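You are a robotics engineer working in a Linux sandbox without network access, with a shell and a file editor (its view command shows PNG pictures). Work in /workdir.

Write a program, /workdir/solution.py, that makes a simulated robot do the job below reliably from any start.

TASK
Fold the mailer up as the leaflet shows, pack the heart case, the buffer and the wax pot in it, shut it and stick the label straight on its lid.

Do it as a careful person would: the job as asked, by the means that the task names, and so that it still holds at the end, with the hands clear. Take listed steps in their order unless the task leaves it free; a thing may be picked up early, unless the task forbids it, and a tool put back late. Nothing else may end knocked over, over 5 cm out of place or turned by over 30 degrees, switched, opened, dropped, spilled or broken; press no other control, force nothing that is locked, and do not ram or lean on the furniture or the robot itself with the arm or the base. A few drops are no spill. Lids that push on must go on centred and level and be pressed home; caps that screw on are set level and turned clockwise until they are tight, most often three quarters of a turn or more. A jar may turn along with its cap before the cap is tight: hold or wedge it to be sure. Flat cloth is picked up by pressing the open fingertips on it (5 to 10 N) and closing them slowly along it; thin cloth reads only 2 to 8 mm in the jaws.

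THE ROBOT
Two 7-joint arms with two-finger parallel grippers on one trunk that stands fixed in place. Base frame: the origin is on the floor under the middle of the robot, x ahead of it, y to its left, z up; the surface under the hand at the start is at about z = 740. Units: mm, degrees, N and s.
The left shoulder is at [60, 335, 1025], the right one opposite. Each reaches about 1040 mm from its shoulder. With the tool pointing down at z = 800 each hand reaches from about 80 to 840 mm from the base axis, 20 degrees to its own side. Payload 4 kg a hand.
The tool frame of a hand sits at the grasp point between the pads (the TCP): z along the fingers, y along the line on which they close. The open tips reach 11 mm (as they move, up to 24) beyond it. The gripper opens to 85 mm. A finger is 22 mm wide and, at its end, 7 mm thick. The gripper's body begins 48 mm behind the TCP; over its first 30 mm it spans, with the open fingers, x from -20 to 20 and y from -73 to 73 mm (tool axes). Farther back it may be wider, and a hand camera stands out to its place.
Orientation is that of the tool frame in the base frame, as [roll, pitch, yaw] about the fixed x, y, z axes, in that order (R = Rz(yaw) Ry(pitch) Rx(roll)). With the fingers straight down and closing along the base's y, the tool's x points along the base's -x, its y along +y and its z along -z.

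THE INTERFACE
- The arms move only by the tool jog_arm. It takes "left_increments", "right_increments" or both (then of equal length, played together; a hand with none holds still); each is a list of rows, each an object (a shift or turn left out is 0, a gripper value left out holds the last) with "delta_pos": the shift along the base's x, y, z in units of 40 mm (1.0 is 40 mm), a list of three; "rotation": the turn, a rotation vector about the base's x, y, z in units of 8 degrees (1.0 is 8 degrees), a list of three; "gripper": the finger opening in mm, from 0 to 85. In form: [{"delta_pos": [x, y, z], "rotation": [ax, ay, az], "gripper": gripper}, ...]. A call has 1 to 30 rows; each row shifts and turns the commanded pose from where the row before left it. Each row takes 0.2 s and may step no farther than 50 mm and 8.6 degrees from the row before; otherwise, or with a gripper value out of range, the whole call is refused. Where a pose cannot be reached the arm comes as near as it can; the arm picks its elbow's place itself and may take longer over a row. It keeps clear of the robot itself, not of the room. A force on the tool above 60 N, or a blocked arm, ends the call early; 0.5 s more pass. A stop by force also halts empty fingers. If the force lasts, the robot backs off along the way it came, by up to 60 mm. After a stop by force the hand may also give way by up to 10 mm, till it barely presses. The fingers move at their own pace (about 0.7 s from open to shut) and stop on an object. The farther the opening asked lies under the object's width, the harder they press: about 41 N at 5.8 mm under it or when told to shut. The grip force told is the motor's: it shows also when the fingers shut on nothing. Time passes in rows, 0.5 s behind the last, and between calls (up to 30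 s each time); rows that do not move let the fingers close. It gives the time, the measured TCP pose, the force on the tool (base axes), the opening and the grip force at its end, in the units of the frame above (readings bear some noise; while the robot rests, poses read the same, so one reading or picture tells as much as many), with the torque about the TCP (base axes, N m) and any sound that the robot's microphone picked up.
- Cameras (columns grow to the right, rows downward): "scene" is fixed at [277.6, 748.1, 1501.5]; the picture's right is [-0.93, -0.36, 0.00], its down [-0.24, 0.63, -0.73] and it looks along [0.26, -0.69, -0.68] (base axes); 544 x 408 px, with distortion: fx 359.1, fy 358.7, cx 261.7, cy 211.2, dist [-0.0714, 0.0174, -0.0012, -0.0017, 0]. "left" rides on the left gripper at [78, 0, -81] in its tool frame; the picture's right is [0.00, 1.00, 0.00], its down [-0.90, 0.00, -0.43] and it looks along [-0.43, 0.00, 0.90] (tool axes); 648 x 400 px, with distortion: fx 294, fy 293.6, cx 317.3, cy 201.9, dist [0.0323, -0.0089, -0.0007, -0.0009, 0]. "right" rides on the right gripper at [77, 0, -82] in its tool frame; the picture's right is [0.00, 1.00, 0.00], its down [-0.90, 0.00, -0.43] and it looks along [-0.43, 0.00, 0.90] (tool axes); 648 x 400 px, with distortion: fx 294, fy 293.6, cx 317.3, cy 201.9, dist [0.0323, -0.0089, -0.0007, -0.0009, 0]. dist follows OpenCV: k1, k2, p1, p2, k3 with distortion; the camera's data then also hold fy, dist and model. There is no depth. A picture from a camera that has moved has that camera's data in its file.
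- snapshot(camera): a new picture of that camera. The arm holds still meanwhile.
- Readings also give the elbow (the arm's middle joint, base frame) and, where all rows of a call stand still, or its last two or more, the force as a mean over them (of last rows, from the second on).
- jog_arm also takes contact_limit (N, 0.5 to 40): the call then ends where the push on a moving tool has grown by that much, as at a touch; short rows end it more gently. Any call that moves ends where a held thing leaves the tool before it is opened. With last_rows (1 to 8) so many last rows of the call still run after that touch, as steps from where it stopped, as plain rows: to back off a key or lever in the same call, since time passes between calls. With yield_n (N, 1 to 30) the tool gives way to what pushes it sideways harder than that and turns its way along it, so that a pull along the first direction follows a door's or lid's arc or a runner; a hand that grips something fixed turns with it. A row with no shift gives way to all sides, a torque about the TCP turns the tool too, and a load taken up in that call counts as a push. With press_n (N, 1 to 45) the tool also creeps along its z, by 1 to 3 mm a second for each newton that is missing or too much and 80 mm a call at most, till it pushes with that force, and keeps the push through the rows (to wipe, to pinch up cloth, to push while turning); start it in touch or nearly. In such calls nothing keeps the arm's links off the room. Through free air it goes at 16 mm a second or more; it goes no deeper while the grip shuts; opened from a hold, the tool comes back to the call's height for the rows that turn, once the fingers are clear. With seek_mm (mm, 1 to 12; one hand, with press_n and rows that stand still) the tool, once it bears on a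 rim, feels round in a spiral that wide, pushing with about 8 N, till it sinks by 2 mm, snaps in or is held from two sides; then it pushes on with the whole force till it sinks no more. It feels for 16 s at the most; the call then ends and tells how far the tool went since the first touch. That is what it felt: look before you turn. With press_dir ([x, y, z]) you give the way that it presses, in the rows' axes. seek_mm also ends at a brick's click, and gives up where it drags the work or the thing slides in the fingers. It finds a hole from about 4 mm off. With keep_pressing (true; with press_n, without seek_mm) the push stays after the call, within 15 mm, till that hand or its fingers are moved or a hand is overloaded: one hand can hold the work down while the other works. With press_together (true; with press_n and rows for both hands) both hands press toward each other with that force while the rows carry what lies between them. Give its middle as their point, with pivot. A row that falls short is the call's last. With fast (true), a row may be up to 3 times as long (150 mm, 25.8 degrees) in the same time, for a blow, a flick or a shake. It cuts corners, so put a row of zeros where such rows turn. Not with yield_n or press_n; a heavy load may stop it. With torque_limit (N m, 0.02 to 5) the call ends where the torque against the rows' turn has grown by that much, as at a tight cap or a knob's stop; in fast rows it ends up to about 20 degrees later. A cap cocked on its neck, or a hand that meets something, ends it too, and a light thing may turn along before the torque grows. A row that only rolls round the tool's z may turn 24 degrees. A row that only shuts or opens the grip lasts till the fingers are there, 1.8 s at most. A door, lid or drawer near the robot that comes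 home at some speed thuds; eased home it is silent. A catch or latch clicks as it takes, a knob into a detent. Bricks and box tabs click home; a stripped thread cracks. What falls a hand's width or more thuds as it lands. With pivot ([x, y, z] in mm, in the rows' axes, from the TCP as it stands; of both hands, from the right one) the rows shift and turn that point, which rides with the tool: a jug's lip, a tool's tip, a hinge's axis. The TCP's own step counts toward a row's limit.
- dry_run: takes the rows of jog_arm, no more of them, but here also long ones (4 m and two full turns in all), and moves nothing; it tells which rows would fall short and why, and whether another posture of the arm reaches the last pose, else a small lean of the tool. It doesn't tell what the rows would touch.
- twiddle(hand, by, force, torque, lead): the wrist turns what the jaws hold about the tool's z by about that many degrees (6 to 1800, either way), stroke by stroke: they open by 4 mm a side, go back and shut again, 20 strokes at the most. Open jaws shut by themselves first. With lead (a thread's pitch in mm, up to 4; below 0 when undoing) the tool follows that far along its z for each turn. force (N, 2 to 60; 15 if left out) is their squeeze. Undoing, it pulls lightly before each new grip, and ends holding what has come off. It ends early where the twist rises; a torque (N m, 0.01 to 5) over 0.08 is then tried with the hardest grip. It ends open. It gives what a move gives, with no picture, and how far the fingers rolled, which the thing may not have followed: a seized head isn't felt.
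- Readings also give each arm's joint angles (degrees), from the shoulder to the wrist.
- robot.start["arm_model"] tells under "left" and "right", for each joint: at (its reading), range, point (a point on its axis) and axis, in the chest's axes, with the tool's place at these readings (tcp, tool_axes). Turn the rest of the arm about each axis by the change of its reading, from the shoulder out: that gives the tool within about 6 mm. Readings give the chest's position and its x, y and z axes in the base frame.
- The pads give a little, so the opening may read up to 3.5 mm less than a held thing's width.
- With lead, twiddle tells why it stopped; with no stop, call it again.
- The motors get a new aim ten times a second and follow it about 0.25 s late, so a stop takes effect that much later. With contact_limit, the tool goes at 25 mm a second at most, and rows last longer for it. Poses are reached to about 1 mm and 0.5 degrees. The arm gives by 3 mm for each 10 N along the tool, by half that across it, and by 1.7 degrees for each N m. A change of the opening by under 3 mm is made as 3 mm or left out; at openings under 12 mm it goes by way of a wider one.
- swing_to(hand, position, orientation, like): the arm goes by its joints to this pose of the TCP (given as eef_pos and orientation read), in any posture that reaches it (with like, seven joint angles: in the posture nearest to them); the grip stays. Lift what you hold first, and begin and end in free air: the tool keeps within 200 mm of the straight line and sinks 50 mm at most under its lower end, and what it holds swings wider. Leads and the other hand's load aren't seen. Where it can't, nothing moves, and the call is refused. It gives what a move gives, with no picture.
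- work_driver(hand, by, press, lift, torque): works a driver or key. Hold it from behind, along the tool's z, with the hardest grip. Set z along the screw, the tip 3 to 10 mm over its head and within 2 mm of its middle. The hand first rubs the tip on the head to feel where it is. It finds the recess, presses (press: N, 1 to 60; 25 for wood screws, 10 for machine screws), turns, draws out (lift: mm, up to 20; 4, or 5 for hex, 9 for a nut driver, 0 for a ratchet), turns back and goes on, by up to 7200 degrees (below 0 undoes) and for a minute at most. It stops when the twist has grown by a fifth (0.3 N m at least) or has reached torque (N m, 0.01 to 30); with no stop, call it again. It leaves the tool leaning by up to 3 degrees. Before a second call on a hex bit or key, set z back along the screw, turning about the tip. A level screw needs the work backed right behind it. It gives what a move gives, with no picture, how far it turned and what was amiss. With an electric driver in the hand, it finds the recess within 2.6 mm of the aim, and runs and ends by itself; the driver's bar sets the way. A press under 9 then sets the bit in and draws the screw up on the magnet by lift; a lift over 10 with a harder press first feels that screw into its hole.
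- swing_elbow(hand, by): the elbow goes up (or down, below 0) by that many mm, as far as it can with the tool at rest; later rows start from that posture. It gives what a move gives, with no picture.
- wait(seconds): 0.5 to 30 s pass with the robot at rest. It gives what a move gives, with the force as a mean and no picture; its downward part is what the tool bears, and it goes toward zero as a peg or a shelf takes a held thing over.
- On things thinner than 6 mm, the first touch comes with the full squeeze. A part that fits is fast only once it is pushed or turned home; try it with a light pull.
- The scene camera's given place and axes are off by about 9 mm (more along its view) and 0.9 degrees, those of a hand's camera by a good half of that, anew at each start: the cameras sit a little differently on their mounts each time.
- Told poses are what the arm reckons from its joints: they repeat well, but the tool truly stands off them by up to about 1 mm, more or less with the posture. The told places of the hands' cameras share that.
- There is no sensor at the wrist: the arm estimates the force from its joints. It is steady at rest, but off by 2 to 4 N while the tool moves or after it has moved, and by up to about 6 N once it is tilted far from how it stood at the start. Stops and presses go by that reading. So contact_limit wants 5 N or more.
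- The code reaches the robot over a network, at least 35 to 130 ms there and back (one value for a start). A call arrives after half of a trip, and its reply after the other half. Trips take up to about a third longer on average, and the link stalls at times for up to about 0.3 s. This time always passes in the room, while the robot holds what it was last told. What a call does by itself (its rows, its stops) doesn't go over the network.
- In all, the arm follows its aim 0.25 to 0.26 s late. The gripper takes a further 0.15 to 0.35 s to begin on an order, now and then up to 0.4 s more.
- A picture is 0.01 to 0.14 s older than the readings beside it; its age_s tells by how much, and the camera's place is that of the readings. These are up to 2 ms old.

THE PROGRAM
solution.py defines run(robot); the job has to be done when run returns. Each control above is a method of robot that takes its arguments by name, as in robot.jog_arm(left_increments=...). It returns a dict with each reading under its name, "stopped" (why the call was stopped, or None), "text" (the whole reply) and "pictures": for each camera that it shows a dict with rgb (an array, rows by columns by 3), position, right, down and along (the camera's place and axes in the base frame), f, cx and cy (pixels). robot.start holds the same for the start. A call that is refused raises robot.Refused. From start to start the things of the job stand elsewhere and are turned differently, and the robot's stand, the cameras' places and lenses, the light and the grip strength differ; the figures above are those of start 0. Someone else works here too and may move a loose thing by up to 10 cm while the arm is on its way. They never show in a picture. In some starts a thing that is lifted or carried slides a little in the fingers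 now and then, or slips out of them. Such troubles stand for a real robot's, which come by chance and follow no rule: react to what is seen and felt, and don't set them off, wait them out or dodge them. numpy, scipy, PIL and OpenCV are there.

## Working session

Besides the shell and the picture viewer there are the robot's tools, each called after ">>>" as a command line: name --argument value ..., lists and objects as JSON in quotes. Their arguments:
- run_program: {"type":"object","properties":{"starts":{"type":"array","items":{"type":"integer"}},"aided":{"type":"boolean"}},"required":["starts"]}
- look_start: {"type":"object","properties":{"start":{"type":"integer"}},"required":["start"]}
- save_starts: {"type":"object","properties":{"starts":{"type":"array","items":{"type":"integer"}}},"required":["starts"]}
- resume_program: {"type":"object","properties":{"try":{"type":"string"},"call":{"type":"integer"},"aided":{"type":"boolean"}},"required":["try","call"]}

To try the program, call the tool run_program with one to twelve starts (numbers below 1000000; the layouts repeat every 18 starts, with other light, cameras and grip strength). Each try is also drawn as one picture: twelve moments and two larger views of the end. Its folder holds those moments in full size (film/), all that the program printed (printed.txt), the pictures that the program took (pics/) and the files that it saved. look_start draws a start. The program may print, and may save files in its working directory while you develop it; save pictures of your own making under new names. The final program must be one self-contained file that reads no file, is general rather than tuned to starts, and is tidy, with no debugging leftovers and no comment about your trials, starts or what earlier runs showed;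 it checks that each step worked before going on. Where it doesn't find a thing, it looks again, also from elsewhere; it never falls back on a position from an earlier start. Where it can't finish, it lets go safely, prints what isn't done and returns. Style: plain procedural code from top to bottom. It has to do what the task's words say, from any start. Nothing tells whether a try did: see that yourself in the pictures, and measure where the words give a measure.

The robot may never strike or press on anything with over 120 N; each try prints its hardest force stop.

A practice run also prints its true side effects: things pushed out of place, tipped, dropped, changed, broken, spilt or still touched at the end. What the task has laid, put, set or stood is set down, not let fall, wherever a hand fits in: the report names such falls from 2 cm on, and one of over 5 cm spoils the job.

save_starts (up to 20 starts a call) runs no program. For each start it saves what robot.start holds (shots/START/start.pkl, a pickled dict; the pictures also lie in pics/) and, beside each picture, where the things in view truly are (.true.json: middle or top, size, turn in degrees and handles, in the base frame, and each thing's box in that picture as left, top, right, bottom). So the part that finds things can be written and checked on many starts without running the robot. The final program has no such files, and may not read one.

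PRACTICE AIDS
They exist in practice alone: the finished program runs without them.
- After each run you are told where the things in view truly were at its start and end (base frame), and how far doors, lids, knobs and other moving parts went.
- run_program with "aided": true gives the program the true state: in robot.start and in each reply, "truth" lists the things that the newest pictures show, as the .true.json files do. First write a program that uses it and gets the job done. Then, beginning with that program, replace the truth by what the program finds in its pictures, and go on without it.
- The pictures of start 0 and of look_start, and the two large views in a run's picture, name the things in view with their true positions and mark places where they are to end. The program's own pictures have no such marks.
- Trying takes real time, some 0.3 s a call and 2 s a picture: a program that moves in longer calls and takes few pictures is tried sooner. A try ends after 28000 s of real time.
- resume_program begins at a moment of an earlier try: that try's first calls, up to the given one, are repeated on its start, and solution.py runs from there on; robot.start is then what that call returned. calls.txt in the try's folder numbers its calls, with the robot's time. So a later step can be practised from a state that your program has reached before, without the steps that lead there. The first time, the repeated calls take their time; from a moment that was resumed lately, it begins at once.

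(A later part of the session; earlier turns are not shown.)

```bash
cd /workdir && ls -la src dev && wc -l src/*.py && cat src/10_motion.py
```

```text
dev:
total 280
drwxr-xr-x 2 agent agent  4096 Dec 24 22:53 .
drwxr-xr-x 8 agent agent  4096 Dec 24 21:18 ..
-rw-r--r-- 1 agent agent   105 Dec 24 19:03 b.sh
-rw-r--r-- 1 agent agent 24129 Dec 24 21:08 base.py
-rw-r--r-- 1 agent agent   623 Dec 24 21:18 build.py
-rw-r--r-- 1 agent agent  1298 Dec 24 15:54 cam.py
-rw-r--r-- 1 agent agent  1977 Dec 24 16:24 e1.py
-rw-r--r-- 1 agent agent  1369 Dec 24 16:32 e2.py
-rw-r--r-- 1 agent agent  4176 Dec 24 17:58 e3.py
-rw-r--r-- 1 agent agent   290 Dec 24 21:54 ed.py
-rw-r--r-- 1 agent agent  1075 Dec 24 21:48 f1.py
-rw-r--r-- 1 agent agent   323 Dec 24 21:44 f2.py
-rw-r--r-- 1 agent agent   709 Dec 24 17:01 g1.py
-rw-r--r-- 1 agent agent   594 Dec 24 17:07 g2.py
-rw-r--r-- 1 agent agent   858 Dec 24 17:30 g3.py
-rw-r--r-- 1 agent agent  1413 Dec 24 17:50 g4.py
-rw-r--r-- 1 agent agent  1464 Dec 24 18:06 g5.py
-rw-r--r-- 1 agent agent   746 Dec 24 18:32 g6.py
-rw-r--r-- 1 agent agent  1379 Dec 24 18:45 g7.py
-rw-r--r-- 1 agent agent   471 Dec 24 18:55 g8.py
-rw-r--r-- 1 agent agent   771 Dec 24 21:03 g9.py
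-rw-r--r-- 1 agent agent  4000 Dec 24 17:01 geo.py
-rw-r--r-- 1 agent agent  2441 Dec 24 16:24 kin.py
-rwxr-xr-x 1 agent agent    32 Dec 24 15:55 last.sh
-rw-r--r-- 1 agent agent  2051 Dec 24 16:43 layouts.py
-rw-r--r-- 1 agent agent   769 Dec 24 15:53 leaf.py
-rwxr-xr-x 1 agent agent   228 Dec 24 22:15 lg.sh
-rw-r--r-- 1 agent agent  1132 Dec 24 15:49 lib0.py
-rw-r--r-- 1 agent agent  3272 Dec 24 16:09 lib1.py
-rw-r--r-- 1 agent agent  5304 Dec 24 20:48 lib2.py
-rw-r--r-- 1 agent agent   481 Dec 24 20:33 lz.py
-rw-r--r-- 1 agent agent  2513 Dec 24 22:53 m1.py
-rw-r--r-- 1 agent agent   370 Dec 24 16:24 mk.py
-rw-r--r-- 1 agent agent  3666 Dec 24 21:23 mock.py
-rw-r--r-- 1 agent agent   660 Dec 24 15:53 mont.py
-rw-r--r-- 1 agent agent  4492 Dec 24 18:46 p1.py
-rw-r--r-- 1 agent agent  4328 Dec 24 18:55 p2.py
-rw-r--r-- 1 agent agent   122 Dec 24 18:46 pr.sh
-rw-r--r-- 1 agent agent   952 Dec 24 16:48 s1.py
-rw-r--r-- 1 agent agent  5168 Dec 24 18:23 s10.py
-rw-r--r-- 1 agent agent  3043 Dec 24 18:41 s11.py
-rw-r--r-- 1 agent agent  2900 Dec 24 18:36 s12.py
-rw-r--r-- 1 agent agent  2535 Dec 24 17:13 s2.py
-rw-r--r-- 1 agent agent  2224 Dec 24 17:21 s3.py
-rw-r--r-- 1 agent agent  1433 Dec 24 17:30 s4.py
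-rw-r--r-- 1 agent agent  2642 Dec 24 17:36 s5.py
-rw-r--r-- 1 agent agent  2455 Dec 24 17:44 s6.py
-rw-r--r-- 1 agent agent  3878 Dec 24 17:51 s7.py
-rw-r--r-- 1 agent agent  4909 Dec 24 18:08 s8.py
-rw-r--r-- 1 agent agent  4694 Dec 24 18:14 s9.py
-rw-r--r-- 1 agent agent   742 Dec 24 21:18 t1.py
-rw-r--r-- 1 agent agent  1092 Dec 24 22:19 t2.py
-rw-r--r-- 1 agent agent  3907 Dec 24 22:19 tail.py
-rw-r--r-- 1 agent agent   974 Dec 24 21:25 vis.py
-rw-r--r-- 1 agent agent  1947 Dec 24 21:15 w1.py
-rw-r--r-- 1 agent agent  1282 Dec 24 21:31 w2.py
-rw-r--r-- 1 agent agent  1846 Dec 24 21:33 w3.py

src:
total 80
drwxr-xr-x 2 agent agent 4096 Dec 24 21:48 .
drwxr-xr-x 8 agent agent 4096 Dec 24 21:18 ..
-rw-r--r-- 1 agent agent 6912 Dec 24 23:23 10_motion.py
-rw-r--r-- 1 agent agent 1718 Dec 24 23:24 15_shapes.py
-rw-r--r-- 1 agent agent 5869 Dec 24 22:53 20_vision.py
-rw-r--r-- 1 agent agent 5325 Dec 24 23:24 22_find.py
-rw-r--r-- 1 agent agent 3297 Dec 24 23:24 25_survey.py
-rw-r--r-- 1 agent agent 8142 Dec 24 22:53 30_fold.py
-rw-r--r-- 1 agent agent 7050 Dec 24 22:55 35_plan.py
-rw-r--r-- 1 agent agent 6681 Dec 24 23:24 40_pack.py
-rw-r--r-- 1 agent agent 4633 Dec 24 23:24 50_shut.py
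-rw-r--r-- 1 agent agent 4029 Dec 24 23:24 60_label.py
-rw-r--r-- 1 agent agent  542 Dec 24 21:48 90_run.py
  200 src/10_motion.py
   44 src/15_shapes.py
  119 src/20_vision.py
   98 src/22_find.py
   84 src/25_survey.py
  180 src/30_fold.py
  145 src/35_plan.py
  168 src/40_pack.py
  118 src/50_shut.py
   88 src/60_label.py
   14 src/90_run.py
 1258 total
"""Fold the mailer as its leaflet shows, pack three things in it, shut it and label it.

A frame is (x, y, angle) on the table.  In the mailer's frame the origin lies under the middle
of its floor, u points to the lid, v to the left and w up.  A pose is (TCP, rotation, opening),
given in the current frame.  Units are mm and degrees.
"""
import re
from types import SimpleNamespace

import cv2
import numpy as np
from scipy.optimize import least_squares
from scipy.spatial import KDTree
from scipy.spatial.transform import Rotation

TABLE = 740.0
BASE = (0.0, 0.0, 0.0)
HANDS = ("left", "right")
HAND = {1: "left", -1: "right"}
SHOULDER = {"left": (60, 335, 1025), "right": (60, -335, 1025)}
DOWN = Rotation.from_matrix(np.diag([-1.0, 1.0, -1.0]))

S = SimpleNamespace()  # robot, reading, aim of each hand, frame, camera mounts


class Trouble(Exception):
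    """A step has not worked."""


# ---------------------------------------------------------------- poses

def cos(angle):
    return np.cos(np.radians(angle))


def sin(angle):
    return np.sin(np.radians(angle))


def rx(angle):
    return Rotation.from_euler("x", angle, degrees=True)


def ry(angle):
    return Rotation.from_euler("y", angle, degrees=True)


def rz(angle):
    return Rotation.from_euler("z", angle, degrees=True)


def lean(tilt, azimuth=0, roll=0, side=1):
    """A hand leaning out to its own side; the azimuth swings it towards the lid."""
    return rz(-azimuth * side) * rx(-tilt * side) * rz(roll * side)


def at(u, v, w, turn=None, g=0, y=0):
    """The pose that puts the fingertips (or a point y across them) at (u, v, w)."""
    rotation = DOWN if turn is None else turn * DOWN
    reach = np.sqrt(57 ** 2 - (g / 2 - 6) ** 2) - 32.7
    return np.array([u, v, w]) - rotation.apply([0, y, reach]), rotation, g


def jaws(pose, g):
    return pose[0], pose[1], g


def shifted(pose, shift):
    return pose[0] + shift, pose[1], pose[2]


def backed(pose, distance):
    return shifted(pose, pose[1].apply([0, 0, -distance]))


def turned(pose, pivot, turn):
    return pivot + turn.apply(pose[0] - pivot), turn * pose[1], pose[2]


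def to_base(pose, frame):
    return shifted(turned(pose, np.zeros(3), rz(frame[2])), (frame[0], frame[1], TABLE))


def to_frame(pose, frame):
    return turned(shifted(pose, (-frame[0], -frame[1], -TABLE)), np.zeros(3), rz(-frame[2]))


def placed(points, frame):
    """Points of a frame in base coordinates."""
    return rz(frame[2]).apply(points) + (frame[0], frame[1], TABLE)


def local(points, frame):
    """Base points in the coordinates of a frame."""
    return rz(-frame[2]).apply(np.subtract(points, (frame[0], frame[1], TABLE)))


# ---------------------------------------------------------------- motion

def aim(hand):
    """The commanded pose of a hand in the current frame."""
    return to_frame(S.aim[hand], S.frame)


def opening(hand):
    return S.reading[hand + "_opening"]


def measured(hand, g):
    rotation = Rotation.from_euler("xyz", S.reading[hand + "_orientation"], degrees=True)
    return np.array(S.reading[hand + "_eef_pos"], float), rotation, g


def held_up(hand):
    """How far a hand stands above its aim."""
    return S.reading[hand + "_eef_pos"][2] - S.aim[hand][0][2]


def difference(start, end):
    return end[0] - start[0], (end[1] * start[1].inv()).as_rotvec(degrees=True)


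def subdivide(goals, step, turn):
    """Cut the way from the present aim through the goals into rows for both hands."""
    rows = [S.aim]
    for goal in goals:
        start = rows[-1]
        legs = {hand: difference(start[hand], goal[hand]) for hand in HANDS}
        longest = max(max(np.linalg.norm(d) / step, np.linalg.norm(a) / turn) for d, a in legs.values())
        count = max(1, int(np.ceil(longest - 1e-6)))
        for part in np.arange(1, count + 1) / count:
            rows.append({hand: (start[hand][0] + part * d,
                                Rotation.from_rotvec(part * a, degrees=True) * start[hand][1],
                                goal[hand][2]) for hand, (d, a) in legs.items()})
    return rows[1:]


def increments(hand, rows):
    poses = [S.aim[hand]] + [row[hand] for row in rows]
    steps = [(*difference(a, b), b[2]) for a, b in zip(poses, poses[1:])]
    return [{"delta_pos": (d / 40).tolist(), "rotation": (a / 8).tolist(), "gripper": float(g)}
            for d, a, g in steps]


def move(left=None, right=None, step=45, turn=8.4, hold=0, loaded=False):
    """Lead one or both hands through poses, then stand still for some rows.

    The robot stops when card slides out of the fingers.  Folding does that on purpose, so the
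    way is taken up again, unless the hand is loaded with something that it has to keep.
    """
    paths = {hand: path if isinstance(path, list) else [path]
             for hand, path in zip(HANDS, (left, right)) if path is not None}
    goals = [{**S.aim, **{hand: to_base(path[min(k, len(path) - 1)], S.frame) for hand, path in paths.items()}}
             for k in range(max(map(len, paths.values())))]
    goals += goals[-1:] * hold
    hands, stops = list(paths), 0
    while goals:
        rows = subdivide(goals, step, turn)
        batch, goals = rows[:30], rows[30:]
        S.reading = S.robot.jog_arm(**{hand + "_increments": increments(hand, batch) for hand in hands})
        S.aim = batch[-1]
        S.clicks += S.reading["text"].count("click")
        stopped = S.reading["stopped"]
        if stopped:
            row = min(int(re.search(r"row (\d+)|$", stopped)[1] or 1), len(batch))
            S.aim = {hand: measured(hand, batch[row - 1][hand][2]) for hand in HANDS}
            hands, stops, goals = HANDS, stops + 1, rows[row - 1:]
            if loaded or stops > 3 or "left the tool" not in stopped:
                raise Trouble(stopped)
    for hand in paths:
        d, a = difference(measured(hand, 0), S.aim[hand])
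        if np.linalg.norm(d) > 28 or np.linalg.norm(a) > 7:
            raise Trouble(f"the {hand} hand did not get to its place")


def grip(hand, g):
    move(**{hand: jaws(aim(hand), g)})


def pause(seconds):
    S.reading = S.robot.wait(seconds=seconds)


def swing(hand, pose, like):
    """Go to a pose by the joints, in the posture nearest to the given one."""
    position, rotation, _ = to_base(pose, S.frame)
    S.reading = S.robot.swing_to(hand=hand, position=position.tolist(), like=like,
                                 orientation=rotation.as_euler("xyz", degrees=True).tolist())
    S.aim = {**S.aim, hand: (position, rotation, S.aim[hand][2])}
    if S.reading["stopped"]:
        S.aim = {name: measured(name, S.aim[name][2]) for name in HANDS}
        raise Trouble(S.reading["stopped"])


def begin(robot):
    S.robot, S.reading, S.frame, S.clicks = robot, robot.start, BASE, 0
    S.aim = {hand: measured(hand, min(85, round(opening(hand)))) for hand in HANDS}
    S.mount = {hand: np.zeros(6) for hand in HANDS}
```

```bash
cd /workdir && cat src/15_shapes.py src/20_vision.py
```

```text
# ---------------------------------------------------------------- the mailer's shape

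CARD = 2.7


def slab(corners, low=0.0, high=CARD):
    return np.array([(u, v, w) for u, v in corners for w in (low, high)], float)


def block(u0, u1, half_width, low=0.0, high=CARD):
    return slab([(u, v) for u in (u0, u1) for v in (-half_width, half_width)], low, high)


def both(solid):
    return [solid, solid * (1, -1, 1)]


def bent(solid, u, w, angle):
    """A solid folded forwards about the crease that runs across the mailer at (u, w)."""
    return (u, 0, w) + ry(-angle).apply(solid - (u, 0, w))


EAR = slab([(61, 95), (61, 149.1), (115.8, 149.1), (129.5, 124.5), (131.5, 95)])
WING = slab([(136, 87), (142, 108), (157.2, 129.5), (184.7, 152.3), (218.3, 152.3), (241.6, 87)])
TUCK = np.vstack(both(slab([(248, 81.6), (300, 81.6), (310.4, 76.1), (316.7, 64.7)])))
OUTER = slab([(-59.9, 94), (59.9, 94), (59.9, 174), (-59.9, 174)])
INNER = slab([(-55.9, 174), (55.9, 174), (52.8, 252.7), (-52.8, 252.7)])
FLOOR = [block(-60, 60, 98), *both(OUTER), *both(INNER)]
FRONT = [block(-133.3, -59, 95), *both(EAR * (-1, 1, 1))]
BACK = [block(59, 133.3, 95), *both(EAR), block(133, 249, 87.2), *both(WING), TUCK]
BLANK = FLOOR + FRONT + BACK
FRONT_UP = block(-75, -45, 152, 12, 80)
BACK_UP = block(45, 75, 155, 12, 262)
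TOP = 77.7
BOX = block(-59, 59, 98.2, 0, TOP)
CUT_EDGE = block(-62, -55, 92, 72, 79)
LID_UP = block(45, 75, 155, 70, 262)
WINGS_IN = block(-12, 75, 95, 70, 262)
SOLID = {"heart case": block(-45, 45, 28, 15, 16),
         "wax pot": slab([(25 * cos(a), 25 * sin(a)) for a in range(0, 360, 10)], 4, 17),
         "buffer": block(-33, 33, 17.5, 8, 16),
         "label": block(-45.5, 45.5, 50, 75, 75)}


# ---------------------------------------------------------------- pictures

def look(hand):
    """A picture from a hand camera, with a map of how teal each pixel is."""
    picture = dict(S.robot.snapshot(camera=hand)["pictures"][hand], hand=hand)
    return prepared(picture)


def prepared(picture):
    rgb = cv2.GaussianBlur(np.asarray(picture["rgb"], np.float32), (0, 0), 0.7)
    return dict(picture, rgb=rgb, teal=(rgb[..., 1] + rgb[..., 2]) / 2 - rgb[..., 0])


def project(picture, points, mount=None):
    """Pixels of base points; the mount corrects the camera's told place and axes."""
    mount = S.mount[picture["hand"]] if mount is None else mount
    axes = np.array([picture["right"], picture["down"], picture["along"]])
    seen = (points - np.asarray(picture["position"])) @ axes.T - mount[:3]
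    seen = seen @ Rotation.from_rotvec(mount[3:], degrees=True).as_matrix()
    x, y = np.moveaxis(seen[..., :2] / np.maximum(seen[..., 2:], 10), -1, 0)
    k1, k2, p1, p2, k3 = picture["dist"]
    r2 = np.minimum(x * x + y * y, 2.5)
    scale = 1 + k1 * r2 + k2 * r2 ** 2 + k3 * r2 ** 3
    x, y = (x * scale + 2 * p1 * x * y + p2 * (r2 + 2 * x * x),
            y * scale + 2 * p2 * x * y + p1 * (r2 + 2 * y * y))
    return np.stack([picture["f"] * x + picture["cx"], picture["fy"] * y + picture["cy"]], -1)


def sample(image, pixels):
    pixels = np.clip(pixels, -9, 9999).astype(np.float32)
    return cv2.remap(image, pixels[..., 0], pixels[..., 1], cv2.INTER_LINEAR)


def top_view(picture, frame, height, half, pitch):
    """A level square round the frame's origin as seen from above; rows run along u."""
    ticks = np.arange(-half, half + pitch / 2, pitch)
    u, v = np.meshgrid(ticks, ticks, indexing="ij")
    points = placed(np.c_[u.ravel(), v.ravel(), np.full(u.size, height)], frame)
    return sample(picture["rgb"], project(picture, points).reshape(*u.shape, 2))


def is_card(rgb):
    red, green, blue = np.moveaxis(rgb, -1, 0)
    return (np.minimum(green, blue) > 1.4 * red + 10) & (blue > 0.8 * green)


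def outline(picture, solids, others, frame):
    """Points of convex solids that lie on the common outline, and their outward normals."""
    cover = np.zeros(picture["teal"].shape, np.uint8)
    points, normals = [], []
    for index, solid in enumerate(solids + others):
        pixels = np.clip(project(picture, placed(solid, frame)), -3000, 3000)
        hull = cv2.convexHull(pixels.astype(np.float32), returnPoints=False).ravel()
        cv2.fillConvexPoly(cover, np.int32(pixels[hull] * 16), 1, shift=4)
        for a, b in zip(hull, np.roll(hull, -1)) if index < len(solids) else ():
            along = pixels[b] - pixels[a]
            length = np.linalg.norm(along)
            for part in np.arange(4, length - 3, 4) / max(length, 1):
                points.append(solid[a] + part * (solid[b] - solid[a]))
                normals.append(np.array([along[1], -along[0]]) / length)
    points, normals = np.reshape(points, (-1, 3)), np.reshape(normals, (-1, 2))
    pixels = project(picture, placed(points, frame))
    keep = np.all((pixels > 4) & (pixels < np.array(cover.shape[::-1]) - 5), axis=1)
    keep &= ~sample(cover, pixels[:, None] + normals[:, None] * [[2.5], [4], [6]]).any(axis=1)
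    return points[keep], normals[keep]


def card_edges(picture, solids, others, frame, reach):
    """Where the picture shows the card's edge near the outline: points, normals, pixels."""
    points, normals = outline(picture, solids, others, frame)
    if not len(points):
        return points, normals, normals, 0
    pixels = project(picture, placed(points, frame))
    offsets = np.arange(-reach - 4, reach + 4.1, 0.5)
    lines = pixels[:, None] + normals[:, None] * offsets[:, None]
    teal, rgb = sample(picture["teal"], lines), sample(picture["rgb"], lines)
    drop = teal[:, 5:-11] - teal[:, 11:-5]
    outside = rgb[:, 14:-2]
    drop[~is_card(rgb[:, 2:-14]) | is_card(outside) | (outside[..., 0] < 40)] = 0
    best = np.argmax(drop * np.exp(-0.5 * (offsets[8:-8] / reach) ** 2), axis=1)
    slope = np.maximum(-np.diff(teal), 0)[np.arange(len(best))[:, None], best[:, None] + np.arange(4, 12)] ** 2
    shift = offsets[best + 8] + slope @ np.arange(-1.75, 2, 0.5) / (slope.sum(axis=1) + 1e-6)
    found = drop.max(axis=1) > 12
    in_sight = np.sum(found | (rgb[:, len(offsets) // 2].max(axis=1) > 45))
    return points[found], normals[found], (pixels + normals * shift[:, None])[found], in_sight


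def fit_card(pictures, frame, solids, others=(), calibrate=False):
    """Fit the mailer's frame (and the camera mounts) to the edges in the pictures.

    Returns the frame, the mounts, and the least share of a picture's outline that agrees.
    """
    share = 0.0
    start = np.r_[frame, S.mount["left"], S.mount["right"]]
    x = start[:15 if calibrate else 3]
    stiffness = np.r_[0.01, 0.01, 0.03, np.tile([0.1, 0.1, 0.1, 1, 1, 1], 2)][:len(x)]

    def unpack(x):
        x = np.r_[x, start[len(x):]]
        return tuple(x[:3]), {"left": x[3:9], "right": x[9:]}

    def misses(x):
        frame, mounts = unpack(x)
        return [np.sum((project(picture, placed(points, frame), mounts[picture["hand"]]) - pixels) * normals, axis=1)
                for picture, (points, normals, pixels, _) in zip(pictures, edges)]

    before = S.mount
    for reach in (14, 8, 4, 3):
        frame, S.mount = unpack(x)
        edges = [card_edges(picture, solids, list(others), frame, reach) for picture in pictures]
        if min(len(edge[0]) for edge in edges) < 15:
            break
        x = least_squares(lambda x: np.r_[np.concatenate(misses(x)), (x - start[:len(x)]) * stiffness],
                          x, loss="cauchy", f_scale=reach / 6).x
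        share = min(np.sum(abs(miss) < 1.5) / edge[3] for miss, edge in zip(misses(x), edges))
    S.mount = before
    return (*unpack(x), share)
```

```bash
cd /workdir && cat src/22_find.py src/25_survey.py src/30_fold.py
```

```text
def search_blank(pictures):
    """The rough frame of the flat blank: its shape is matched to the card in a top view."""
    centre, pitch = (560, 0, 0), 5
    views = np.array([top_view(picture, centre, CARD, 660, pitch) for picture in pictures])
    votes = np.where(is_card(views), 1, np.where(views.max(axis=3) > 60, -1, 0)).sum(axis=0)
    matches = []
    for angle in range(-60, 61, 2):
        shape = np.zeros((141, 141), np.uint8)
        for solid in BLANK:
            cv2.fillConvexPoly(shape, cv2.convexHull(np.int32(rz(angle).apply(solid)[:, 1::-1] / pitch + 70.5)), 1)
        template = 2.0 * shape - cv2.dilate(shape, np.ones((9, 9), np.uint8))
        score = cv2.matchTemplate(np.float32(np.sign(votes)), np.float32(template), cv2.TM_CCORR)
        row, column = np.unravel_index(score.argmax(), score.shape)
        matches.append((score.max() / shape.sum(), (row + 70) * pitch - 660, (column + 70) * pitch - 660, angle))
    share, x, y, angle = max(matches)
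    return (centre[0] + x, centre[1] + y, angle) if share > 0.55 else None


def colour_masks(picture, name):
    """Masks that may hold the named thing."""
    rgb = picture["rgb"]
    plain = rgb[(np.ptp(rgb, axis=2) < 0.25 * rgb.max(axis=2)) & (rgb.max(axis=2) > 70)]
    tint = np.median(plain / plain.mean(axis=1, keepdims=True), axis=0) if len(plain) else 1
    red, green, blue = np.moveaxis(rgb / tint, 2, 0)
    if name == "wax pot":
        return [(blue < part * green) & (green > 0.68 * red) & (green < red) & (red > 50) for part in (0.65, 0.45)]
    if name == "buffer":
        return [(blue < part * red) & (blue < 0.9 * green) & (green < 0.8 * red) & (red > 35) for part in (0.5, 0.7)]
    white = np.minimum(np.minimum(red, green), 1.15 * blue)
    return [white > level for level in 255 * 0.93 ** np.arange(1, 16)]


def red_print(picture, hull):
    """The pixels of red print within a hull."""
    rows, columns = np.nonzero(cv2.fillConvexPoly(np.zeros(picture["teal"].shape, np.uint8), hull, 1))
    redness = -picture["teal"][rows, columns]
    red = redness > max(np.percentile(redness, 95), np.median(redness) + 10)
    return np.c_[columns[red], rows[red]]


def on_level(picture, pixels, height):
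    """Where the rays through these pixels meet a level above the table."""
    matrix = np.array([[picture["f"], 0, picture["cx"]], [0, picture["fy"], picture["cy"]], [0, 0, 1]])
    rays = cv2.undistortPoints(np.float32(pixels)[:, None], matrix, np.array(picture["dist"]))[:, 0]
    rays = np.c_[rays, np.ones(len(rays))] @ np.array([picture["right"], picture["down"], picture["along"]])
    x, y, z = picture["position"]
    return (x, y) + rays[:, :2] * (z - TABLE - height) / np.maximum(-rays[:, 2:], 0.1)


def fit_solid(picture, hull, solid, guess):
    """The frame in which a solid looks like this hull, and the misfit in pixels."""
    ways = np.c_[cos(np.arange(0, 360, 10)), sin(np.arange(0, 360, 10))]
    extent = (hull @ ways.T).max(axis=0) + 0.4
    fit = least_squares(lambda frame: (project(picture, placed(solid, frame)) @ ways.T).max(axis=0) - extent,
                        guess, loss="soft_l1")
    return tuple(fit.x), np.sqrt(np.mean(fit.fun ** 2))


def find(picture, name, base=0):
    """The frame of a thing that the picture shows whole, or None.  Red print is at its +u end."""
    solid = SOLID[name] + (0, 0, base)
    size, top = np.sort(np.ptp(solid[:, :2], axis=0)), solid[:, 2].max()
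    fits = [(0.035, None)]
    for mask in colour_masks(picture, name):
        for contour in cv2.findContours(np.uint8(mask), cv2.RETR_LIST, cv2.CHAIN_APPROX_SIMPLE)[0]:
            hull = cv2.convexHull(contour)[:, 0]
            area = cv2.contourArea(hull)
            if area < 150 or cv2.contourArea(contour, oriented=True) > -0.7 * area:
                continue
            centre, sides, angle = cv2.minAreaRect(np.float32(on_level(picture, hull, top)))
            if np.abs(np.sort(sides) - size - 3).max() > 15:
                continue
            if name in ("heart case", "label"):
                marks = red_print(picture, hull)
                if len(marks) < 0.02 * area:
                    continue
                dx, dy = np.median(on_level(picture, marks, top), axis=0) - centre
                angle += 90 * np.round((np.degrees(np.arctan2(dy, dx)) - angle) / 90)
            elif sides[1] > sides[0]:
                angle += 90
            (x, y, angle), misfit = fit_solid(picture, hull, solid, (*centre, angle))
            fits.append((misfit / np.sqrt(area), (x, y, (angle + 180) % 360 - 180)))
    return min(fits, key=lambda fit: fit[0])[1]


def clutter(pictures):
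    """Base points at the left where no picture shows the bare table or the card."""
    centre, half, pitch = (600, 350, 0), 400, 8
    views = np.array([top_view(picture, centre, 0, half, pitch) for picture in pictures])
    bare = is_card(views).any(axis=0)
    for view in views:
        plain = view[(np.ptp(view, axis=2) < 0.25 * view.max(axis=2)) & (view.max(axis=2) > 70)]
        shade = view / (np.median(plain, axis=0) if len(plain) else 999)
        bare |= (np.ptp(shade, axis=2) < 0.12) & (shade[..., 1] > 0.65) & (shade[..., 1] < 1.35)
    taken = cv2.morphologyEx(np.uint8(~bare), cv2.MORPH_OPEN, np.ones((2, 2), np.uint8))
    return np.argwhere(taken) * pitch - half + centre[:2]


# ---------------------------------------------------------------- looking round

REST = [0, 15, -20, 90, 5, 75, 150]
LOOKOUTS = [(400, 250), (520, 330), (330, 380), (540, 170), (480, 480)]


def go_to_lookout(side, index=0):
    """Raise a hand high over its own side of the table."""
    x, y = LOOKOUTS[index]
    pose = to_frame(to_base(at(x, side * y, 340, rz(25 * side), 85), BASE), S.frame)
    swing(HAND[side], pose, REST)
    if opening(HAND[side]) < 80:
        grip(HAND[side], 85)


def seek(side, name):
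    """Look for a thing from one place after another."""
    for index in range(len(LOOKOUTS)):
        go_to_lookout(side, index)
        frame = find(look(HAND[side]), name)
        if frame:
            return frame
    raise Trouble(f"the {name} is nowhere to be seen")


def refit(hand, solids, others=(), tolerance=0):
    """Correct the mailer's frame, if it is off by more than the tolerance in a new picture.

    Returns False if the mailer is not where it was thought to be.
    """
    frame, _, share = fit_card([look(hand)], S.frame, solids, others)
    if share > 0.45 and np.linalg.norm(np.subtract(frame, S.frame) * (1, 1, 2)) > tolerance:
        S.frame = frame
    return share > 0.45


def seek_box(side, others):
    """Look for the folded box from high up, all round the place where it stood."""
    for index in range(len(LOOKOUTS)):
        go_to_lookout(side, index)
        picture = look(HAND[side])
        guesses = S.frame + np.mgrid[-105:106:35, -105:106:35, -20:21:20].reshape(3, -1).T
        frame, _, share = max((fit_card([picture], guess, [BOX], others) for guess in guesses), key=lambda fit: fit[2])
        if share > 0.65:
            S.frame = frame
            return
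    raise Trouble("the box is nowhere to be seen")


def survey_blank():
    """Find the flat blank, and calibrate both hand cameras on its outline."""
    views = [(at(60, 130, 280, lean(25, 0, 90), 85), at(60, -130, 280, lean(25, 0, 90, -1), 85)),
             (at(40, 110, 230, ry(-20) * lean(25, 0, 180), 85), at(-120, -130, 230, g=85))]
    for index in range(3):
        go_to_lookout(1, index)
        go_to_lookout(-1, index)
        pictures = [look(hand) for hand in HANDS]
        blank = search_blank(pictures)
        if not blank:
            continue
        S.frame = (*blank[:2], 0)
        for left, right in views:
            move(left, right)
            pictures += [look(hand) for hand in HANDS]
        frame, mounts, share = fit_card(pictures, blank, BLANK, calibrate=True)
        if share > 0.6:
            S.frame, S.mount = frame, mounts
            return pictures
    raise Trouble("the flat mailer is nowhere to be seen")


def survey():
    """Find the blank, the things, the label and whatever else stands near."""
    pictures = survey_blank()
    S.where = {}
    for name in SOLID:
        side = -1 if name == "label" else 1
        sights = (find(picture, name) for picture in pictures[side < 0::2] + pictures[side > 0::2])
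        S.where[name] = next(filter(None, sights), None) or seek(side, name)
    points = clutter(pictures[::2])
    apart = [np.linalg.norm(points - S.where[name][:2], axis=1) > RADIUS[name] + 25 for name in THINGS]
    S.clutter = points[np.all(apart, axis=0) & (gap_to(points, FLAT, S.frame) > 15)]


# ---------------------------------------------------------------- folding the walls

HOLD = rx(10) * rz(-90)
PIN = lean(45, 0, 180)


def rolled(pose, angle, edge=149):
    """A pose tipped with the mailer about one of its side edges."""
    return turned(pose, np.array([0, -edge * np.sign(angle), 0]), rx(angle))


def front_grip(roll=0):
    return rolled(at(-59, -30, 42, HOLD), roll)


def back_grip(angle, roll=0, g=0, out=0):
    pose = at(114 + out * sin(15), 80 + out * cos(15), CARD / 2, lean(90, 15, 180), g=0)
    return jaws(rolled(turned(pose, np.array([59, 0, CARD / 2]), ry(-angle)), roll), g)


def holds_card(hand):
    return 1.5 < opening(hand) < 6


def crease_front_wall():
    """The left hand pins the floor; the right one lifts the wall's edge and folds it far over."""
    g, y = 50, 28.5
    move(left=at(35, 43, -12, PIN), right=at(-152, 0, 0, rz(-5), g), step=9)
    move(right=at(-135, y, 0, rz(-5), g, y), step=4)
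    under = rz(5) * rx(10)
    move(right=[at(-140, -y, 0, rz(-5) * rx(10), g, -y), at(-134, -y, 0.3, under, g, -y)], turn=3)
    arc = [at(u, 0, w, g=g) for u, w in [(-100, 48), (-70, 58), (-48, 56), (-30, 47), (-17, 33), (-14, 27)]]
    move(right=[at(-131, -y, 14, under, g, -y), at(-120, -y, 30, under, g, -y)] + arc, step=14)
    pause(7)
    move(right=[at(-48, 0, 56, g=54), at(-90, 0, 65, g=54)], step=20)


def raise_front_wall():
    """Fold up the front wall and take hold of it; False if the blank has to be sought anew."""
    move(at(40, 150, 210, lean(20, 0, 150)), at(-150, -10, 150, g=85))
    swing("left", at(45, 120, 200, lean(30, 0, 180)), [0, 45, -15, 90, 10, 50, -30])
    if not refit("right", BLANK):
        return False
    move([at(45, 45, 110, PIN), at(45, 42, 16, PIN)], [at(-155, 0, 100, g=50), at(-155, 0, 12, g=50)])
    in_place = refit("left", BLANK, tolerance=99)
    if in_place:
        crease_front_wall()
    move([at(45, 50, 45, PIN), at(45, 130, 120, PIN)], [at(-90, -10, 110, g=54), at(-62, -60, 210, HOLD, 85)])
    if not (in_place and refit("right", FLOOR + BACK, [FRONT_UP])):
        return False
    move(right=[at(-62, -40, 100, HOLD, 72), at(-62, -30, 44, HOLD, 72)], step=35)
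    move(right=front_grip(), hold=3)
    if holds_card("right"):
        return True
    move(right=[at(-62, -30, 44, HOLD, 72), at(-62, -60, 210, HOLD, 85)], hold=2)
    return False


def slide_mailer(hand, place):
    """Slide the mailer, held by one wall, to another place on the table."""
    hold = aim(hand)
    move(**{hand: shifted(hold, (0, 0, 2))})
    S.frame = place
    move(**{hand: [shifted(hold, (0, 0, 2)), hold]}, step=20, turn=5)


def raise_back_wall():
    """The right hand tips the blank, so that the left one can take the back wall by its faces."""
    move(left=back_grip(0, 17, 36, 86), right=front_grip(17), turn=6)
    move(left=back_grip(0, 17, 36), step=30)
    grip("left", 0)
    if not holds_card("left"):
        raise Trouble("the back wall is not in the fingers")
    way = [(15, 17), (30, 16), (45, 13), (60, 9), (75, 4), (90, 0)]
    move(left=[back_grip(*stage) for stage in way], right=[front_grip(roll) for _, roll in way], turn=6)
    move(left=shifted(aim("left"), (0, 0, -4)))
    grip("right", 44)
    move(right=[backed(aim("right"), 65), at(-30, -130, 190, lean(15, 0, 20, -1), 85)])
    refit("right", FLOOR, [FRONT_UP, BACK_UP], tolerance=6)


def ear_pose(side, end, angle, out=0):
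    """The fingertips behind an ear (end -1 is the front) that is folded by this angle."""
    gap = 11 * abs(cos(angle)) + 4.5 * sin(angle) + CARD / 2 + out
    return at(end * (59 - 38 * sin(angle) + gap * cos(angle)), side * (95 + 38 * cos(angle) + gap * sin(angle)),
              16, lean(50, 0, 0, side))


def fold_ears(side):
    hand, slant = HAND[side], lean(50, 0, 0, side)
    for end in (-1, 1):
        move(**{hand: [at(end * 95, side * 180, 50, slant), ear_pose(side, end, 0, 22)]})
        move(**{hand: [ear_pose(side, end, a) for a in (10, 30, 50, 70, 90, 110, 130, 145, 160)]}, step=14, hold=12)
        move(**{hand: [ear_pose(side, end, a, 3) for a in (130, 100, 70)] + [at(end * 20, side * 182, 50, slant)]}, step=30)


def wall_turn(side, tilt, pitch=18):
    """The hands' attitude at a side wall; the left one looks away from the right one's camera."""
    return ry(-pitch) * lean(tilt, 0, 180) if side > 0 else lean(tilt, 0, 0, -1)


def wall_pose(side, rise, roll, tilt, g):
    """The outer finger on the inner wall, with the outer wall risen and both top creases rolled."""
    top = np.array([98 + 75 * cos(rise) + 7 * cos(rise + roll), CARD / 2 + 75 * sin(rise) + 7 * sin(rise + roll)])
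    angle = rise + 2 * roll
    v, w = top + (42 * cos(angle) + 5 * sin(angle), 42 * sin(angle) - 5 * cos(angle))
    return at(-12, side * v, w, wall_turn(side, tilt, 18 * rise / 90), g, g / 2 + 3.5)


def astride_pose(side, tilt, g, w=72, squeeze=0):
    """The fingers astride the wall's top, the outer one flat against its outside."""
    position, rotation, _ = at(-23.7 if side > 0 else -12, side * 99.35, w, wall_turn(side, tilt), g, -g / 2)
    return position + rotation.apply([0, 0, 38]), rotation, max(6, g - squeeze)


def fold_side_wall(side):
    """Raise the outer wall, roll the inner one over the ears and press its tabs into the slots."""
    hand, other = HAND[side], HAND[-side]
    hold, S.clicks = aim(other), 0
    tipped = rolled(hold, 13, 99.5) if side > 0 else rolled(hold, -10)
    low = wall_turn(side, 53, 0)
    move(**{hand: [at(-12, side * 280, 55, low), at(-12, side * 275, 32 if side > 0 else 16, low)], other: [hold, tipped]})
    move(**{hand: at(-12, side * 228, 30 if side > 0 else 16, low)}, step=30)
    move(**{hand: wall_pose(side, 20, 0, 53, 0), other: hold}, turn=4)
    way = [(32, 1, 53, 0), (45, 2, 52, 0), (60, 4, 50, 0), (75, 6, 45, 0), (90, 8, 40, 0)]
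    move(**{hand: [wall_pose(side, *stage) for stage in way]}, step=20)
    way = [(14, 36, 12), (20, 32, 24), (26, 29, 36), (32, 26, 48), (38, 23, 58), (45, 20, 62)]
    move(**{hand: [wall_pose(side, 90, *stage) for stage in way]}, step=20)
    move(**{hand: [wall_pose(side, 90, *stage) for stage in [(51, 15, 59), (56, 9, 55), (62, 3, 48)]]}, step=20)
    move(**{hand: [astride_pose(side, -4, 45, 76), astride_pose(side, -10, 41, 74), astride_pose(side, -15, 37)]})
    for tilt, g in [(-12, 31), (-9, 25), (-6, 19), (-3, 14), (0, 9.7)]:
        move(**{hand: astride_pose(side, tilt, g, squeeze=4)})
    latch_side_wall(side)


def latch_side_wall(side):
    """Pinch the doubled wall and stroke it down until both tabs have clicked into their slots."""
    hand, upright = HAND[side], wall_turn(side, 0)
    for attempt in range(3):
        move(**{hand: at(-12, side * 94.5, (0.5 if side > 0 else -9.5) - 3 * attempt, upright, 6)}, step=5)
        grip(hand, 20 if S.clicks > 1 else 13)
        move(**{hand: jaws(at(-12, side * 94.5, 40, upright, 13), aim(hand)[2])}, step=20)
        if S.clicks > 1:
            return
        grip(hand, 6)
    raise Trouble(f"the tabs of the {hand} wall have not clicked home")


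def level_wall_tops():
    """Both hands let go of the side walls and press their tops level."""
    def pose(side, w, g=0):
        return at(-12, side * 94, w + 3 * (side > 0), wall_turn(side, 0), g)

    move(jaws(aim("left"), 20), jaws(aim("right"), 20), hold=1)
    move(pose(1, 88, 20), pose(-1, 88, 20))
    move(pose(1, 86), pose(-1, 86), hold=2)
    move(*([pose(side, w) for w in (70, 70, 70, 90)] for side in (1, -1)), step=8)


def change_sides():
    """The right hand holds the finished wall, and the left one lets go of the back wall."""
    grip("right", 0)
    move(left=shifted(aim("left"), (0, 0, 4)))
    grip("left", 36)
    move(left=[backed(aim("left"), 95), at(30, 210, 100, lean(65, 0, 180)), at(-20, 210, 90, lean(50, 0, 270)),
               at(-60, 195, 65, lean(50))])


def fold_walls(place):
    slide_mailer("right", place)
    raise_back_wall()
    fold_ears(-1)
    fold_side_wall(-1)
    change_sides()
    fold_ears(1)
    move(left=[at(0, 230, 90, lean(53, 0, 270)), at(-12, 280, 60, lean(53, 0, 180))])
    fold_side_wall(1)
    level_wall_tops()
```

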